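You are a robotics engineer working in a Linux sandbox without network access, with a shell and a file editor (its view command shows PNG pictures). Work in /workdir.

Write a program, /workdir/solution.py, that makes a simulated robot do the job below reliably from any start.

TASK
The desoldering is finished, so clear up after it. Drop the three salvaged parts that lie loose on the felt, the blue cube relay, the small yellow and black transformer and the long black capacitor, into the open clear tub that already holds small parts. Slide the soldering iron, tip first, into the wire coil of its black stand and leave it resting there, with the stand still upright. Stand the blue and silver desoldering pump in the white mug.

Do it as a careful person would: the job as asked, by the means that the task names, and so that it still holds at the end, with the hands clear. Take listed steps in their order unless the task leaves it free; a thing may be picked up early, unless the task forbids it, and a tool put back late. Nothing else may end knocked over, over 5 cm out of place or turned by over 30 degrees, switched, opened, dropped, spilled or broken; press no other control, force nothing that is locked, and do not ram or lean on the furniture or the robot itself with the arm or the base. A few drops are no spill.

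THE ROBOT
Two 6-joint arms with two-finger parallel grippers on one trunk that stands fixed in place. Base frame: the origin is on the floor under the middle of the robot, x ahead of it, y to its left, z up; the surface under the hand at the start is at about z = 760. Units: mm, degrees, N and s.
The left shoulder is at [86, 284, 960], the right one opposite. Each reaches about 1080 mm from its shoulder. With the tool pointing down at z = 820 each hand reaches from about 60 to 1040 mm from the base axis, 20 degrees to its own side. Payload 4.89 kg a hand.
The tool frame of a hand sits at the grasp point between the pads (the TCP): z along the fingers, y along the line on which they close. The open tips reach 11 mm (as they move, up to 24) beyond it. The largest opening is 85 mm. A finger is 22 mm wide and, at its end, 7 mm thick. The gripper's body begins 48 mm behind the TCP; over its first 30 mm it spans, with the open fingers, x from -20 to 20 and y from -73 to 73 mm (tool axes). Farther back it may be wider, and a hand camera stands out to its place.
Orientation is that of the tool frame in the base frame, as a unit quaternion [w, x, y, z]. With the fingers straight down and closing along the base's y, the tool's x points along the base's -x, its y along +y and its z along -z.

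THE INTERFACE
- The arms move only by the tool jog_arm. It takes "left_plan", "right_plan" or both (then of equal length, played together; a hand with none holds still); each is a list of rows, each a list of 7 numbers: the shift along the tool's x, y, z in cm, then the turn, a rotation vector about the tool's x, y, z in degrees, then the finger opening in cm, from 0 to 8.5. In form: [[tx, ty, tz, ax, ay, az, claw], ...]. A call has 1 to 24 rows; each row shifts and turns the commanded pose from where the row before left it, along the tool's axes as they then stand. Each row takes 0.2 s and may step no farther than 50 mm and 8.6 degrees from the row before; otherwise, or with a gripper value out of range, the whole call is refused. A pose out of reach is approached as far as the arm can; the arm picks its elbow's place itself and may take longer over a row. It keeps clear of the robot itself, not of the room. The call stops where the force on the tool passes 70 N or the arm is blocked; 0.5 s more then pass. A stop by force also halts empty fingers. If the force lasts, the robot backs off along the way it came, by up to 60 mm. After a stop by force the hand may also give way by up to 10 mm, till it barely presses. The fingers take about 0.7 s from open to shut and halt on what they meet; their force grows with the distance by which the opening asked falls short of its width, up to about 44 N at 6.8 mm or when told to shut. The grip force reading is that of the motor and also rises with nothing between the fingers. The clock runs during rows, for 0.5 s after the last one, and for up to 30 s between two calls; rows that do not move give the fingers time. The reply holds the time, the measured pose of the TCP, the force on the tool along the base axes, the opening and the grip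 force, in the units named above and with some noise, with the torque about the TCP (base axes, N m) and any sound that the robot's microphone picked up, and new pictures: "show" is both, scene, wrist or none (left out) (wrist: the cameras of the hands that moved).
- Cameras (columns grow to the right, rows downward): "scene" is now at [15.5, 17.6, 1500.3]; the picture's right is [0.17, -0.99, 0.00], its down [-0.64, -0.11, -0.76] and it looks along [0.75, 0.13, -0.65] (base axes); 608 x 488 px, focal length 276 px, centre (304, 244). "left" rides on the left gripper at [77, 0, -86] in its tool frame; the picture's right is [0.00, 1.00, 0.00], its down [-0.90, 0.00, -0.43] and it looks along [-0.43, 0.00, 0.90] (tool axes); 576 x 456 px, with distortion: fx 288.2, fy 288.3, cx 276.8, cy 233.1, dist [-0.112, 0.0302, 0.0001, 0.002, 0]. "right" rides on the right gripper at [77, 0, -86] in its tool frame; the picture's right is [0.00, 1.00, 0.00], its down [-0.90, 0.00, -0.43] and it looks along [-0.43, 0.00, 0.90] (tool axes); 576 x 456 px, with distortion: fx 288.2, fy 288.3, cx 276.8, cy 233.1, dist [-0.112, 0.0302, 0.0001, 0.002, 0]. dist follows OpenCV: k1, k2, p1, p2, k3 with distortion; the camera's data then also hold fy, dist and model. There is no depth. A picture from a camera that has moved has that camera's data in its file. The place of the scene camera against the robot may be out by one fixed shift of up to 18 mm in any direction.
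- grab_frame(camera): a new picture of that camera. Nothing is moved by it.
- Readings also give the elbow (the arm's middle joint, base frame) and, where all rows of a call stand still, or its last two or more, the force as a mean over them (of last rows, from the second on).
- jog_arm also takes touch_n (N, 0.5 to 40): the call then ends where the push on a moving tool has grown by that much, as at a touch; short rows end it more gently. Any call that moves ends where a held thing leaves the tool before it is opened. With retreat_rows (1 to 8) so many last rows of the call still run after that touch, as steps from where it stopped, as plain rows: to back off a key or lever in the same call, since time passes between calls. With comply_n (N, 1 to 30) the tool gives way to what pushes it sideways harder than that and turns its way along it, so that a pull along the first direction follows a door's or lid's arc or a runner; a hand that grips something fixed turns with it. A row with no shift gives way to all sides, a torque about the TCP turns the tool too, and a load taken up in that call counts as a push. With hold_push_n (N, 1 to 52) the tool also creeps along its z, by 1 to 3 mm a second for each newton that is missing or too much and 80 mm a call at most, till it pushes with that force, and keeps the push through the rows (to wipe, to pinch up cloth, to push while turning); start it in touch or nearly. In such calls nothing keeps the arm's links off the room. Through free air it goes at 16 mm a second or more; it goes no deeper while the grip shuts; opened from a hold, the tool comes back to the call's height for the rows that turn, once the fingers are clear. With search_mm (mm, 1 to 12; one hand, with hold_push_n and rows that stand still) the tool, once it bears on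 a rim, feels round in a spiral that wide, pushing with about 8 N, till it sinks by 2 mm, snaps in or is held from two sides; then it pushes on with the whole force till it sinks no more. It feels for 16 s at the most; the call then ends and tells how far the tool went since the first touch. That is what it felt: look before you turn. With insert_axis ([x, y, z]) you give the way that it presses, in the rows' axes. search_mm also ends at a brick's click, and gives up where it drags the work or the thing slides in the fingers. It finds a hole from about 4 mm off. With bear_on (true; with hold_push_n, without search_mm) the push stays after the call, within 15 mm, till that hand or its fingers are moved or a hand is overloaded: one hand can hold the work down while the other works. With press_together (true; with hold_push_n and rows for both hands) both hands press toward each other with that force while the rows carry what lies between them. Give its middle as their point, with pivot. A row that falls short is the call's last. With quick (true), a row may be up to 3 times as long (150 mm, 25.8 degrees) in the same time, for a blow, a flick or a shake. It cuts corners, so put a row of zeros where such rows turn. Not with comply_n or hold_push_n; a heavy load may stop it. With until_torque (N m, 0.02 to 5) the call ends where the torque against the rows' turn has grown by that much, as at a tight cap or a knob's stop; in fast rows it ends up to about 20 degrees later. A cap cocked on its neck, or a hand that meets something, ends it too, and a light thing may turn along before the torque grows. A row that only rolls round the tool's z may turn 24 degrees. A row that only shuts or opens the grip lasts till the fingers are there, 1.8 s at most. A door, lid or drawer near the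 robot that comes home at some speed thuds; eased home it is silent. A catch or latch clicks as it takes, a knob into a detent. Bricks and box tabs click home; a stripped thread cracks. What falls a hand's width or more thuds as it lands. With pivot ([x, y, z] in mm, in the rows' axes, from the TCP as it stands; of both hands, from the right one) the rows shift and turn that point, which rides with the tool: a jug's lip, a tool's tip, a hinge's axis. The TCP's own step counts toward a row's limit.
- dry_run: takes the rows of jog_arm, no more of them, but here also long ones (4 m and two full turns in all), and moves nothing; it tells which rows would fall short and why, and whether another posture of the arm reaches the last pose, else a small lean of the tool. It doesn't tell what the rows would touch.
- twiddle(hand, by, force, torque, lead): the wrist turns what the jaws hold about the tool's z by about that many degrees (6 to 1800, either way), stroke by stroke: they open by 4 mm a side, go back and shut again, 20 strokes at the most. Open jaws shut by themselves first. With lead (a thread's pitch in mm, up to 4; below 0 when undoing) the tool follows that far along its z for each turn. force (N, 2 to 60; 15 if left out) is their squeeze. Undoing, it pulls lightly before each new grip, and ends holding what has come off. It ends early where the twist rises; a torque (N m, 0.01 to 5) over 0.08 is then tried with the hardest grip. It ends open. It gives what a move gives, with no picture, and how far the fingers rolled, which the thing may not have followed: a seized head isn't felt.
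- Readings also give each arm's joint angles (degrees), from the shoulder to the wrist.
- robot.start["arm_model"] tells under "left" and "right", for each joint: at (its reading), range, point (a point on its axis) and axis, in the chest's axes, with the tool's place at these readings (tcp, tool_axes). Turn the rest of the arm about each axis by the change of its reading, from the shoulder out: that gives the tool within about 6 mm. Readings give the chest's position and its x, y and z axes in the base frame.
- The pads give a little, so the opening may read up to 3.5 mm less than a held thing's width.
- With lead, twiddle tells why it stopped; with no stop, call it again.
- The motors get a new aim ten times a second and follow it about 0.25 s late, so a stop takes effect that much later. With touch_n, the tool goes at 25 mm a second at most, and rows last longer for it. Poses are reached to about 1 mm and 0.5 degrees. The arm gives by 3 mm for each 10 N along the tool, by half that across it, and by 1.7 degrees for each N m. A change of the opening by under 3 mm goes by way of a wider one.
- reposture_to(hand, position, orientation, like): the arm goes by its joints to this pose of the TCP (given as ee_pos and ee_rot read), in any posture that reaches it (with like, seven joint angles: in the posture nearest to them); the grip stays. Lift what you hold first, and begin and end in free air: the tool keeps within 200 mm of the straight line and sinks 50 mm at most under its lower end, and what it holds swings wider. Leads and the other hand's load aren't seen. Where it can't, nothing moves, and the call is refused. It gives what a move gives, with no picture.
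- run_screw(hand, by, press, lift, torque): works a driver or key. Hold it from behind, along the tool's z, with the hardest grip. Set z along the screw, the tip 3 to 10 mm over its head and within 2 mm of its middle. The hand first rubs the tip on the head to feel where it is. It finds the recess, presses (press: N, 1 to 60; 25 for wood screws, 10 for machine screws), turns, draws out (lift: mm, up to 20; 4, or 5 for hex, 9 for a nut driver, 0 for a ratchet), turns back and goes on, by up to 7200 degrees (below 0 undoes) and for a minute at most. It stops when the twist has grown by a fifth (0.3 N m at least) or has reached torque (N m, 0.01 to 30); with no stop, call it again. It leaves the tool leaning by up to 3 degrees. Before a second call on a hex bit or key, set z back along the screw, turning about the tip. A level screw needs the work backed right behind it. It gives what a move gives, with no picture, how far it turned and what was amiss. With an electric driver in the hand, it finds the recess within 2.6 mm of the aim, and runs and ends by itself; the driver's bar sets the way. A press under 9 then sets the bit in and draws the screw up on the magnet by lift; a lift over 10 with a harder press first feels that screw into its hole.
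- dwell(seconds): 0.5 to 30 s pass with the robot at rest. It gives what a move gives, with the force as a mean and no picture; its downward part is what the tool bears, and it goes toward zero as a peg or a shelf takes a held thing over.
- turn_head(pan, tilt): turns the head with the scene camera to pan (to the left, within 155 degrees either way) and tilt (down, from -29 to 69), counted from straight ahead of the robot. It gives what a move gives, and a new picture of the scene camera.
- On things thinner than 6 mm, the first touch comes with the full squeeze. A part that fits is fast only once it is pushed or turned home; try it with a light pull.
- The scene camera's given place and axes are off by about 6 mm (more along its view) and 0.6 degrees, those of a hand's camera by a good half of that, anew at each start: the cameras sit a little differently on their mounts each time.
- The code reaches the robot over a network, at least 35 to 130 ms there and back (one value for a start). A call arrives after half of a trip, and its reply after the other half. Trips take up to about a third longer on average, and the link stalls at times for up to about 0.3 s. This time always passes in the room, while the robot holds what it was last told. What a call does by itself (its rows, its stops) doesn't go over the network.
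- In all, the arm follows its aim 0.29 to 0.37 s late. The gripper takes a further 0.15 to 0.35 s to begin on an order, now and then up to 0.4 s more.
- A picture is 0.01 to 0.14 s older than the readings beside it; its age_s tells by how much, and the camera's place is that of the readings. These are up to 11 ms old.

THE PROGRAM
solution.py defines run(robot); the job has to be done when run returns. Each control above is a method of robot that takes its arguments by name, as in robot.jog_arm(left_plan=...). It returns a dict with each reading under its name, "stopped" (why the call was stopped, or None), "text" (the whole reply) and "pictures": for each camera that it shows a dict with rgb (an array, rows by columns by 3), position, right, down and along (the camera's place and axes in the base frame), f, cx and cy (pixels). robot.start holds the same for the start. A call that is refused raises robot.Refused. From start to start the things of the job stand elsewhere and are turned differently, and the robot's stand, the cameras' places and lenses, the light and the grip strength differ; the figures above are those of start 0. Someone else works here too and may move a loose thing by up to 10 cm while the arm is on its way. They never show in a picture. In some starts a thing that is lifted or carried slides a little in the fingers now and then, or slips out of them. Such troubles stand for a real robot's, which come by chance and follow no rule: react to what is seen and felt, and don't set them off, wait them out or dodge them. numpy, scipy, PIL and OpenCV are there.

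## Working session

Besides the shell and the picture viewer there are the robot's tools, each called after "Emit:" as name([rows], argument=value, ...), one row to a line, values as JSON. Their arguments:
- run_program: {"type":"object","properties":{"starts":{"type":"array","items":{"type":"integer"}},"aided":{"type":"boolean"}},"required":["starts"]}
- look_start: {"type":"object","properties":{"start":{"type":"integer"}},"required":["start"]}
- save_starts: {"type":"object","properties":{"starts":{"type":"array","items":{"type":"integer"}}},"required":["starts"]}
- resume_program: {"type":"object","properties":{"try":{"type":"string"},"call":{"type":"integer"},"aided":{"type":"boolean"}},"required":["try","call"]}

Start 0 reads:
time_s: 0.0
left_ee_pos: [433.8, 355.0, 1067.3]
left_ee_rot: [0.001, 0.001, 1.0, 0.0]
left_contact_force: [-0.1, -0.2, -0.6]
left_ft_torque: [-0.01, 0.0, -0.02]
left_width: 85.3
left_grip_force: 0.0
left_joint angles: [-10.8, -18.3, 0.0, 116.3, 98.0, 90.0, -10.8]
left_elbow: [-68.4, 386.6, 1363.3]
right_ee_pos: [556.9, -62.2, 1095.9]
right_ee_rot: [0.0, 0.0, 1.0, 0.001]
right_contact_force: [0.2, 0.5, -0.1]
right_ft_torque: [0.01, 0.0, 0.03]
right_width: 85.2
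right_grip_force: 0.0
right_joint angles: [23.1, 14.5, 0.0, 80.4, 95.0, 89.9, 23.1]
right_elbow: [156.3, -370.0, 1374.6]
chest position: [0.1, 0.1, 960.0]
chest axes: [[1.0, -0.0002, 0.0], [0.0002, 1.0, 0.0], [0.0, 0.0, 1.0]]
head pan, tilt: [9.8, 40.3]
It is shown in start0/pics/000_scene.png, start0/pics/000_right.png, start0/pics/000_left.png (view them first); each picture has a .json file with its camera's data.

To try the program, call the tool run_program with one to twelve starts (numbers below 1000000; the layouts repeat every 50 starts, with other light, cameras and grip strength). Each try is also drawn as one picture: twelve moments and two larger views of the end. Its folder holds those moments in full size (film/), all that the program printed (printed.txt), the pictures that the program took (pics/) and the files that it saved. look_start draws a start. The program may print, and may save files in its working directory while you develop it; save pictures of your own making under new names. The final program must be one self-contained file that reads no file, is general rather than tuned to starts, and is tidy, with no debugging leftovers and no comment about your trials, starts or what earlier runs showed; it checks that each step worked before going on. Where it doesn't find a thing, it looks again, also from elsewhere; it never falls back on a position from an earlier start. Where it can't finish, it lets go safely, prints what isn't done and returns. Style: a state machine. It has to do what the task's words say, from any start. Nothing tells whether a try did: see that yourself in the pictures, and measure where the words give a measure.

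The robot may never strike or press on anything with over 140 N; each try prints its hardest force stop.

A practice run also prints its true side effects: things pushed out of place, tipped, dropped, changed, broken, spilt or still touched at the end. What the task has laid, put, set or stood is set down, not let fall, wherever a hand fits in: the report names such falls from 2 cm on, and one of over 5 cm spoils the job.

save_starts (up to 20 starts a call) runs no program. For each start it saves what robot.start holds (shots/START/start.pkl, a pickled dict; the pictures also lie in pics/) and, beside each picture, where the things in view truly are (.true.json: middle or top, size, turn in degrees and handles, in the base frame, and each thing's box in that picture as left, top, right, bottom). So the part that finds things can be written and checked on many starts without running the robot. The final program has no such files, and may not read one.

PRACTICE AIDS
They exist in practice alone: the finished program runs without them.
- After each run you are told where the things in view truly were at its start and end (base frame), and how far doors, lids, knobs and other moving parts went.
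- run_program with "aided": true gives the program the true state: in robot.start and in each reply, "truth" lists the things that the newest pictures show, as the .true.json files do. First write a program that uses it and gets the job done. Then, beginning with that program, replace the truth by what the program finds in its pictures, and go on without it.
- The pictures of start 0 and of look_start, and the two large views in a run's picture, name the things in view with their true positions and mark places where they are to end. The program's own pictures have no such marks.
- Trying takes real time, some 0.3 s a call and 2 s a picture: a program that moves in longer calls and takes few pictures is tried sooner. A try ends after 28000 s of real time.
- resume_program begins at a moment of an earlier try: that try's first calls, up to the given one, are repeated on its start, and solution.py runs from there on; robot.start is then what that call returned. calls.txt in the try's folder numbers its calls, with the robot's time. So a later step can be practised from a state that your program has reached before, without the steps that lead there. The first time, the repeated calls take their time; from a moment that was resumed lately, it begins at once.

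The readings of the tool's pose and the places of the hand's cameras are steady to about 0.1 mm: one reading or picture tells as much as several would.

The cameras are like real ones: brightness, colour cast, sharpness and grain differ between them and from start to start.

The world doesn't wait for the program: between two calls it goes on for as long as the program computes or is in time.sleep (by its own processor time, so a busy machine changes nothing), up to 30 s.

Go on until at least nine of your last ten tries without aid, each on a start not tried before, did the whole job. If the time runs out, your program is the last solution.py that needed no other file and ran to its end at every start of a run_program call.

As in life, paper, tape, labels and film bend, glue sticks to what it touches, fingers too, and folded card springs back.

```bash
cd /workdir; ls -laR . | head -50; cat start0/pics/*.json; nproc; free -g; python3 -c "import sys, numpy, scipy, cv2, PIL; print(sys.version, numpy.__version__, scipy.__version__, cv2.__version__)"; pip list 2>/dev/null
```

```text
.:
total 16
drwxr-xr-x  4 agent agent 4096 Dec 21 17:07 .
drwxr-xr-x 22 root  root  4096 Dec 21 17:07 ..
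drwxr-xr-x  2 agent agent 4096 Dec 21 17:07 pics
drwxr-xr-x  3 agent agent 4096 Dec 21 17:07 start0

./pics:
total 8
drwxr-xr-x 2 agent agent 4096 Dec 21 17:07 .
drwxr-xr-x 4 agent agent 4096 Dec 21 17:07 ..

./start0:
total 12
drwxr-xr-x 3 agent agent 4096 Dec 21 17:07 .
drwxr-xr-x 4 agent agent 4096 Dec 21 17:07 ..
drwxr-xr-x 2 agent agent 4096 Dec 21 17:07 pics

./start0/pics:
total 1176
drwxr-xr-x 2 agent agent   4096 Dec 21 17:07 .
drwxr-xr-x 3 agent agent   4096 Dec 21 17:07 ..
-rw-r--r-- 1 agent agent    268 Jan  1  1970 000_left.json
-rw-r--r-- 1 agent agent 372687 Jan  1  1970 000_left.png
-rw-r--r-- 1 agent agent    267 Jan  1  1970 000_right.json
-rw-r--r-- 1 agent agent 393861 Jan  1  1970 000_right.png
-rw-r--r-- 1 agent agent    194 Jan  1  1970 000_scene.json
-rw-r--r-- 1 agent agent 413056 Jan  1  1970 000_scene.png
{"position": [356.2, 354.3, 1151.7], "right": [0.0012, 1.0, 0.0017], "down": [0.9021, -0.0018, 0.4315], "along": [0.4315, 0.001, -0.9021], "f": 288.2, "cx": 276.8, "cy": 233.1, "fy": 288.3, "dist": [-0.112, 0.0302, 0.0001, 0.002, 0], "model": "radial", "age_s": 0.025}{"position": [480.1, -61.3, 1182.5], "right": [0.0011, 1.0, 0.0025], "down": [0.9023, -0.0021, 0.431], "along": [0.431, 0.0017, -0.9023], "f": 288.2, "cx": 276.8, "cy": 233.1, "fy": 288.3, "dist": [-0.112, 0.0302, 0.0001, 0.002, 0], "model": "radial", "age_s": 0.051}{"position": [15.5, 17.6, 1500.3], "right": [0.1707, -0.9853, 0.0], "down": [-0.6376, -0.1105, -0.7624], "along": [0.7512, 0.1301, -0.6471], "f": 276.0, "cx": 304.0, "cy": 244.0, "age_s": 0.045}2
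               total        used        free      shared  buff/cache   available
Mem:               3           0           3           0           0           3
Swap:              0           0           0
3.13.15 (main, Aug  5 2026, 12:25:43) [GCC 15.3.0] 2.3.5 1.16.1 4.12.0
```

View /workdir/start0/pics/000_scene.png

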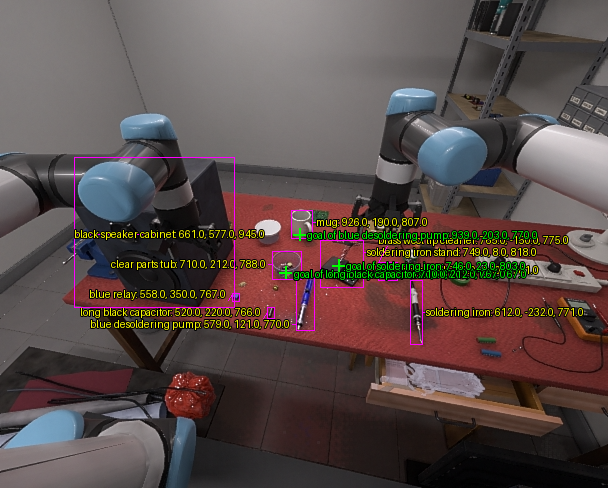

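View /workdir/start0/pics/000_right.png

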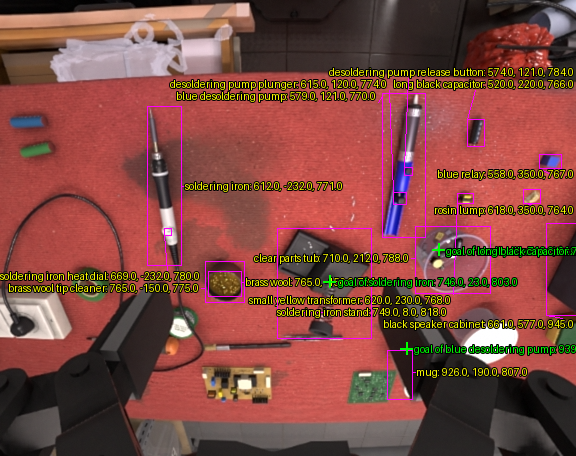

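View /workdir/start0/pics/000_left.png

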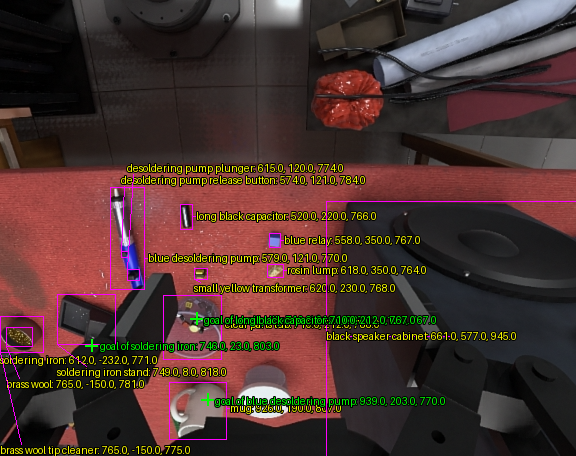

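Emit:
save_starts(starts=[0,1,2,3,4,5,6,7,8,9,10,11,12,13,14,15,16,17,18,19])

```text
shots/0: start.pkl, pics/000_scene.true.json, pics/000_right.true.json, pics/000_left.true.json
shots/1: start.pkl, pics/000_scene.true.json, pics/000_right.true.json, pics/000_left.true.json
shots/2: start.pkl, pics/000_scene.true.json, pics/000_right.true.json, pics/000_left.true.json
shots/3: start.pkl, pics/000_scene.true.json, pics/000_right.true.json, pics/000_left.true.json
shots/4: start.pkl, pics/000_scene.true.json, pics/000_right.true.json, pics/000_left.true.json
shots/5: start.pkl, pics/000_scene.true.json, pics/000_right.true.json, pics/000_left.true.json
shots/6: start.pkl, pics/000_scene.true.json, pics/000_right.true.json, pics/000_left.true.json
shots/7: start.pkl, pics/000_scene.true.json, pics/000_right.true.json, pics/000_left.true.json
shots/8: start.pkl, pics/000_scene.true.json, pics/000_right.true.json, pics/000_left.true.json
shots/9: start.pkl, pics/000_scene.true.json, pics/000_right.true.json, pics/000_left.true.json
shots/10: start.pkl, pics/000_scene.true.json, pics/000_right.true.json, pics/000_left.true.json
shots/11: start.pkl, pics/000_scene.true.json, pics/000_right.true.json, pics/000_left.true.json
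shots/12: start.pkl, pics/000_scene.true.json, pics/000_right.true.json, pics/000_left.true.json
shots/13: start.pkl, pics/000_scene.true.json, pics/000_right.true.json, pics/000_left.true.json
shots/14: start.pkl, pics/000_scene.true.json, pics/000_right.true.json, pics/000_left.true.json
shots/15: start.pkl, pics/000_scene.true.json, pics/000_right.true.json, pics/000_left.true.json
shots/16: start.pkl, pics/000_scene.true.json, pics/000_right.true.json, pics/000_left.true.json
shots/17: start.pkl, pics/000_scene.true.json, pics/000_right.true.json, pics/000_left.true.json
shots/18: start.pkl, pics/000_scene.true.json, pics/000_right.true.json, pics/000_left.true.json
shots/19: start.pkl, pics/000_scene.true.json, pics/000_right.true.json, pics/000_left.true.json
```

```bash
cd /workdir; ls -R shots | head -40; cat shots/0/pics/*.true.json
```

```text
shots:
0
1
10
11
12
13
14
15
16
17
18
19
2
3
4
5
6
7
8
9

shots/0:
pics
start.pkl

shots/0/pics:
000_left.json
000_left.png
000_left.true.json
000_right.json
000_right.png
000_right.true.json
000_scene.json
000_scene.png
000_scene.true.json

shots/1:
pics
start.pkl
{"time_s": 0.0, "things": [{"name": "small yellow transformer", "centre": [620.0, 230.0, 768.0], "size": [16.0, 13.0, 14.0], "yaw": -90.0, "tilt": 4, "foot_top_z": [760.0, 775.0], "box": [194, 268, 207, 279]}, {"name": "clear parts tub", "centre": [710.0, 212.0, 788.0], "size": [98.0, 98.0, 56.0], "yaw": -28.0, "tilt": 0, "foot_top_z": [760.0, 816.0], "box": [163, 295, 221, 359]}, {"name": "blue relay", "centre": [558.0, 350.0, 767.0], "size": [16.0, 15.0, 15.0], "yaw": 83.0, "tilt": 0, "foot_top_z": [760.0, 775.0], "box": [269, 233, 280, 247]}, {"name": "long black capacitor", "centre": [520.0, 220.0, 766.0], "size": [13.0, 13.0, 34.0], "yaw": -90.0, "tilt":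 90, "foot_top_z": [758.0, 774.0], "box": [180, 204, 192, 229]}, {"name": "soldering iron", "centre": [612.0, -232.0, 771.0], "size": [246.0, 22.0, 22.0], "yaw": 0.0, "tilt": 1, "foot_top_z": [758.0, 784.0], "box": [-20, 309, -16, 320]}, {"name": "iron stand coil", "top": [746.0, 23.0, 803.0], "size": [18.0, 18.0], "yaw": -117.0}, {"name": "blue desoldering pump", "centre": [579.0, 121.0, 770.0], "size": [208.0, 22.0, 21.0], "yaw": -1.0, "tilt": 1, "foot_top_z": [759.0, 782.0], "box": [110, 187, 144, 289]}, {"name": "mug", "centre": [926.0, 190.0, 807.0], "size": [116.0, 78.0, 95.0], "yaw": -136.0, "tilt": 0, "foot_top_z": [760.0, 855.0], "handles": [[888.0, 153.0, 815.0]], "box": [169, 382, 226, 439]}, {"name": "soldering iron stand", "centre": [749.0, 8.0, 818.0], "size": [135.0, 105.0, 117.0], "yaw": -117.0, "tilt": 0, "foot_top_z": [760.0, 877.0], "box": [57, 294, 115, 344]}, {"name": "black speaker cabinet", "centre": [661.0, 577.0, 945.0], "size": [250.0, 327.0, 370.0], "yaw": -90.0, "tilt": 0, "foot_top_z": [760.0, 1130.0], "box": [326, 201, 579, 476]}, {"name": "rosin lump", "centre": [618.0, 350.0, 764.0], "size": [28.0, 23.0, 9.0], "yaw": -90.0, "tilt": 0, "foot_top_z": [760.0, 769.0], "box": [267, 264, 283, 277]}, {"name": "desoldering pump release button", "centre": [574.0, 121.0, 784.0], "handles": [[574.0, 121.0, 787.0]], "moves": "slides", "axis": [0.01, 0.0, -1.0], "now": -0.0, "shut_open": [0.0, 3.0], "box": [121, 251, 128, 257]}, {"name": "desoldering pump plunger", "centre": [615.0, 120.0, 774.0], "handles": [[625.0, 120.0, 777.0]], "moves": "slides", "axis": [-1.0, 0.02, -0.01], "now": 45.0, "shut_open": [0.0, 48.0], "box": [127, 269, 139, 280]}, {"name": "soldering iron heat dial", "centre": [669.0, -232.0, 780.0], "handles": [[669.0, -232.0, 780.0]],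 "moves": "turns", "axis": [-0.02, 0.0, -1.0], "pivot": [669.0, -232.0, 779.0], "now": 150.0, "shut_open": [0.0, 250.0]}, {"name": "brass wool", "centre": [765.0, -150.0, 781.0], "moves": "slides", "axis": [0.0, 0.0, -1.0], "now": -0.0, "shut_open": [0.0, 14.0], "box": [6, 327, 32, 346]}, {"name": "brass wool tip cleaner", "centre": [765.0, -150.0, 775.0], "size": [62.0, 62.0, 30.0], "yaw": -90.0, "tilt": 0, "foot_top_z": [760.0, 790.0], "box": [0, 316, 43, 352]}]}{"time_s": 0.0, "things": [{"name": "small yellow transformer", "centre": [620.0, 230.0, 768.0], "size": [16.0, 13.0, 14.0], "yaw": -90.0, "tilt": 4, "foot_top_z": [760.0, 775.0], "box": [457, 193, 473, 203]}, {"name": "clear parts tub", "centre": [710.0, 212.0, 788.0], "size": [98.0, 98.0, 56.0], "yaw": -28.0, "tilt": 0, "foot_top_z": [760.0, 816.0], "box": [415, 226, 490, 293]}, {"name": "blue relay", "centre": [558.0, 350.0, 767.0], "size": [16.0, 15.0, 15.0], "yaw": 83.0, "tilt": 0, "foot_top_z": [760.0, 775.0], "box": [539, 154, 561, 168]}, {"name": "long black capacitor", "centre": [520.0, 220.0, 766.0], "size": [13.0, 13.0, 34.0], "yaw": -90.0, "tilt": 90, "foot_top_z": [758.0, 774.0], "box": [467, 119, 484, 146]}, {"name": "soldering iron", "centre": [612.0, -232.0, 771.0], "size": [246.0, 22.0, 22.0], "yaw": 0.0, "tilt": 1, "foot_top_z": [758.0, 784.0], "box": [147, 106, 181, 265]}, {"name": "iron stand coil", "top": [746.0, 23.0, 803.0], "size": [18.0, 18.0], "yaw": -117.0}, {"name": "blue desoldering pump", "centre": [579.0, 121.0, 770.0], "size": [208.0, 22.0, 21.0], "yaw": -1.0, "tilt": 1, "foot_top_z": [759.0, 782.0], "box": [382, 93, 425, 237]}, {"name": "mug", "centre": [926.0, 190.0, 807.0], "size": [116.0, 78.0, 95.0], "yaw": -136.0, "tilt": 0, "foot_top_z": [760.0, 855.0], "handles": [[888.0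, 153.0, 815.0]], "box": [387, 350, 412, 399]}, {"name": "soldering iron stand", "centre": [749.0, 8.0, 818.0], "size": [135.0, 105.0, 117.0], "yaw": -117.0, "tilt": 0, "foot_top_z": [760.0, 877.0], "box": [277, 228, 371, 338]}, {"name": "black speaker cabinet", "centre": [661.0, 577.0, 945.0], "size": [250.0, 327.0, 370.0], "yaw": -90.0, "tilt": 0, "foot_top_z": [760.0, 1130.0], "box": [546, 223, 579, 315]}, {"name": "rosin lump", "centre": [618.0, 350.0, 764.0], "size": [28.0, 23.0, 9.0], "yaw": -90.0, "tilt": 0, "foot_top_z": [760.0, 769.0], "box": [523, 189, 540, 203]}, {"name": "desoldering pump release button", "centre": [574.0, 121.0, 784.0], "handles": [[574.0, 121.0, 787.0]], "moves": "slides", "axis": [0.01, 0.0, -1.0], "now": -0.0, "shut_open": [0.0, 3.0], "box": [404, 167, 412, 175]}, {"name": "desoldering pump plunger", "centre": [615.0, 120.0, 774.0], "handles": [[625.0, 120.0, 777.0]], "moves": "slides", "axis": [-1.0, 0.02, -0.01], "now": 45.0, "shut_open": [0.0, 48.0], "box": [393, 192, 406, 204]}, {"name": "soldering iron heat dial", "centre": [669.0, -232.0, 780.0], "handles": [[669.0, -232.0, 780.0]], "moves": "turns", "axis": [-0.02, 0.0, -1.0], "pivot": [669.0, -232.0, 779.0], "now": 150.0, "shut_open": [0.0, 250.0], "box": [164, 228, 171, 235]}, {"name": "brass wool", "centre": [765.0, -150.0, 781.0], "moves": "slides", "axis": [0.0, 0.0, -1.0], "now": -0.0, "shut_open": [0.0, 14.0], "box": [208, 271, 241, 296]}, {"name": "brass wool tip cleaner", "centre": [765.0, -150.0, 775.0], "size": [62.0, 62.0, 30.0], "yaw": -90.0, "tilt": 0, "foot_top_z": [760.0, 790.0], "box": [205, 261, 244, 302]}]}{"time_s": 0.0, "things": [{"name": "small yellow transformer", "centre": [620.0, 230.0, 768.0], "size": [16.0, 13.0, 14.0], "yaw": -90.0, "tilt": 4, "foot_top_z":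 [760.0, 775.0]}, {"name": "clear parts tub", "centre": [710.0, 212.0, 788.0], "size": [98.0, 98.0, 56.0], "yaw": -28.0, "tilt": 0, "foot_top_z": [760.0, 816.0], "box": [272, 251, 301, 279]}, {"name": "blue relay", "centre": [558.0, 350.0, 767.0], "size": [16.0, 15.0, 15.0], "yaw": 83.0, "tilt": 0, "foot_top_z": [760.0, 775.0], "box": [232, 293, 239, 301]}, {"name": "long black capacitor", "centre": [520.0, 220.0, 766.0], "size": [13.0, 13.0, 34.0], "yaw": -90.0, "tilt": 90, "foot_top_z": [758.0, 774.0], "box": [267, 307, 274, 318]}, {"name": "soldering iron", "centre": [612.0, -232.0, 771.0], "size": [246.0, 22.0, 22.0], "yaw": 0.0, "tilt": 1, "foot_top_z": [758.0, 784.0], "box": [410, 280, 422, 344]}, {"name": "iron stand coil", "top": [746.0, 23.0, 803.0], "size": [18.0, 18.0], "yaw": -117.0}, {"name": "blue desoldering pump", "centre": [579.0, 121.0, 770.0], "size": [208.0, 22.0, 21.0], "yaw": -1.0, "tilt": 1, "foot_top_z": [759.0, 782.0], "box": [296, 278, 314, 330]}, {"name": "mug", "centre": [926.0, 190.0, 807.0], "size": [116.0, 78.0, 95.0], "yaw": -136.0, "tilt": 0, "foot_top_z": [760.0, 855.0], "handles": [[888.0, 153.0, 815.0]], "box": [291, 210, 312, 238]}, {"name": "soldering iron stand", "centre": [749.0, 8.0, 818.0], "size": [135.0, 105.0, 117.0], "yaw": -117.0, "tilt": 0, "foot_top_z": [760.0, 877.0], "box": [320, 240, 363, 287]}, {"name": "black speaker cabinet", "centre": [661.0, 577.0, 945.0], "size": [250.0, 327.0, 370.0], "yaw": -90.0, "tilt": 0, "foot_top_z": [760.0, 1130.0], "box": [74, 157, 234, 307]}, {"name": "rosin lump", "centre": [618.0, 350.0, 764.0], "size": [28.0, 23.0, 9.0], "yaw": -90.0, "tilt": 0, "foot_top_z": [760.0, 769.0]}, {"name": "desoldering pump release button", "centre": [574.0, 121.0, 784.0], "handles": [[574.0, 121.0, 787.0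]], "moves": "slides", "axis": [0.01, 0.0, -1.0], "now": -0.0, "shut_open": [0.0, 3.0]}, {"name": "desoldering pump plunger", "centre": [615.0, 120.0, 774.0], "handles": [[625.0, 120.0, 777.0]], "moves": "slides", "axis": [-1.0, 0.02, -0.01], "now": 45.0, "shut_open": [0.0, 48.0]}, {"name": "soldering iron heat dial", "centre": [669.0, -232.0, 780.0], "handles": [[669.0, -232.0, 780.0]], "moves": "turns", "axis": [-0.02, 0.0, -1.0], "pivot": [669.0, -232.0, 779.0], "now": 150.0, "shut_open": [0.0, 250.0]}, {"name": "brass wool", "centre": [765.0, -150.0, 781.0], "moves": "slides", "axis": [0.0, 0.0, -1.0], "now": -0.0, "shut_open": [0.0, 14.0], "box": [380, 264, 396, 274]}, {"name": "brass wool tip cleaner", "centre": [765.0, -150.0, 775.0], "size": [62.0, 62.0, 30.0], "yaw": -90.0, "tilt": 0, "foot_top_z": [760.0, 790.0], "box": [378, 262, 397, 280]}]}
```

Emit:
save_starts(starts=[20,21,22,23,24,25,26,27,28,29])

```text
shots/20: start.pkl, pics/000_scene.true.json, pics/000_right.true.json, pics/000_left.true.json
shots/21: start.pkl, pics/000_scene.true.json, pics/000_right.true.json, pics/000_left.true.json
shots/22: start.pkl, pics/000_scene.true.json, pics/000_right.true.json, pics/000_left.true.json
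shots/23: start.pkl, pics/000_scene.true.json, pics/000_right.true.json, pics/000_left.true.json
shots/24: start.pkl, pics/000_scene.true.json, pics/000_right.true.json, pics/000_left.true.json
shots/25: start.pkl, pics/000_scene.true.json, pics/000_right.true.json, pics/000_left.true.json
shots/26: start.pkl, pics/000_scene.true.json, pics/000_right.true.json, pics/000_left.true.json
shots/27: start.pkl, pics/000_scene.true.json, pics/000_right.true.json, pics/000_left.true.json
shots/28: start.pkl, pics/000_scene.true.json, pics/000_right.true.json, pics/000_left.true.json
shots/29: start.pkl, pics/000_scene.true.json, pics/000_right.true.json, pics/000_left.true.json
```

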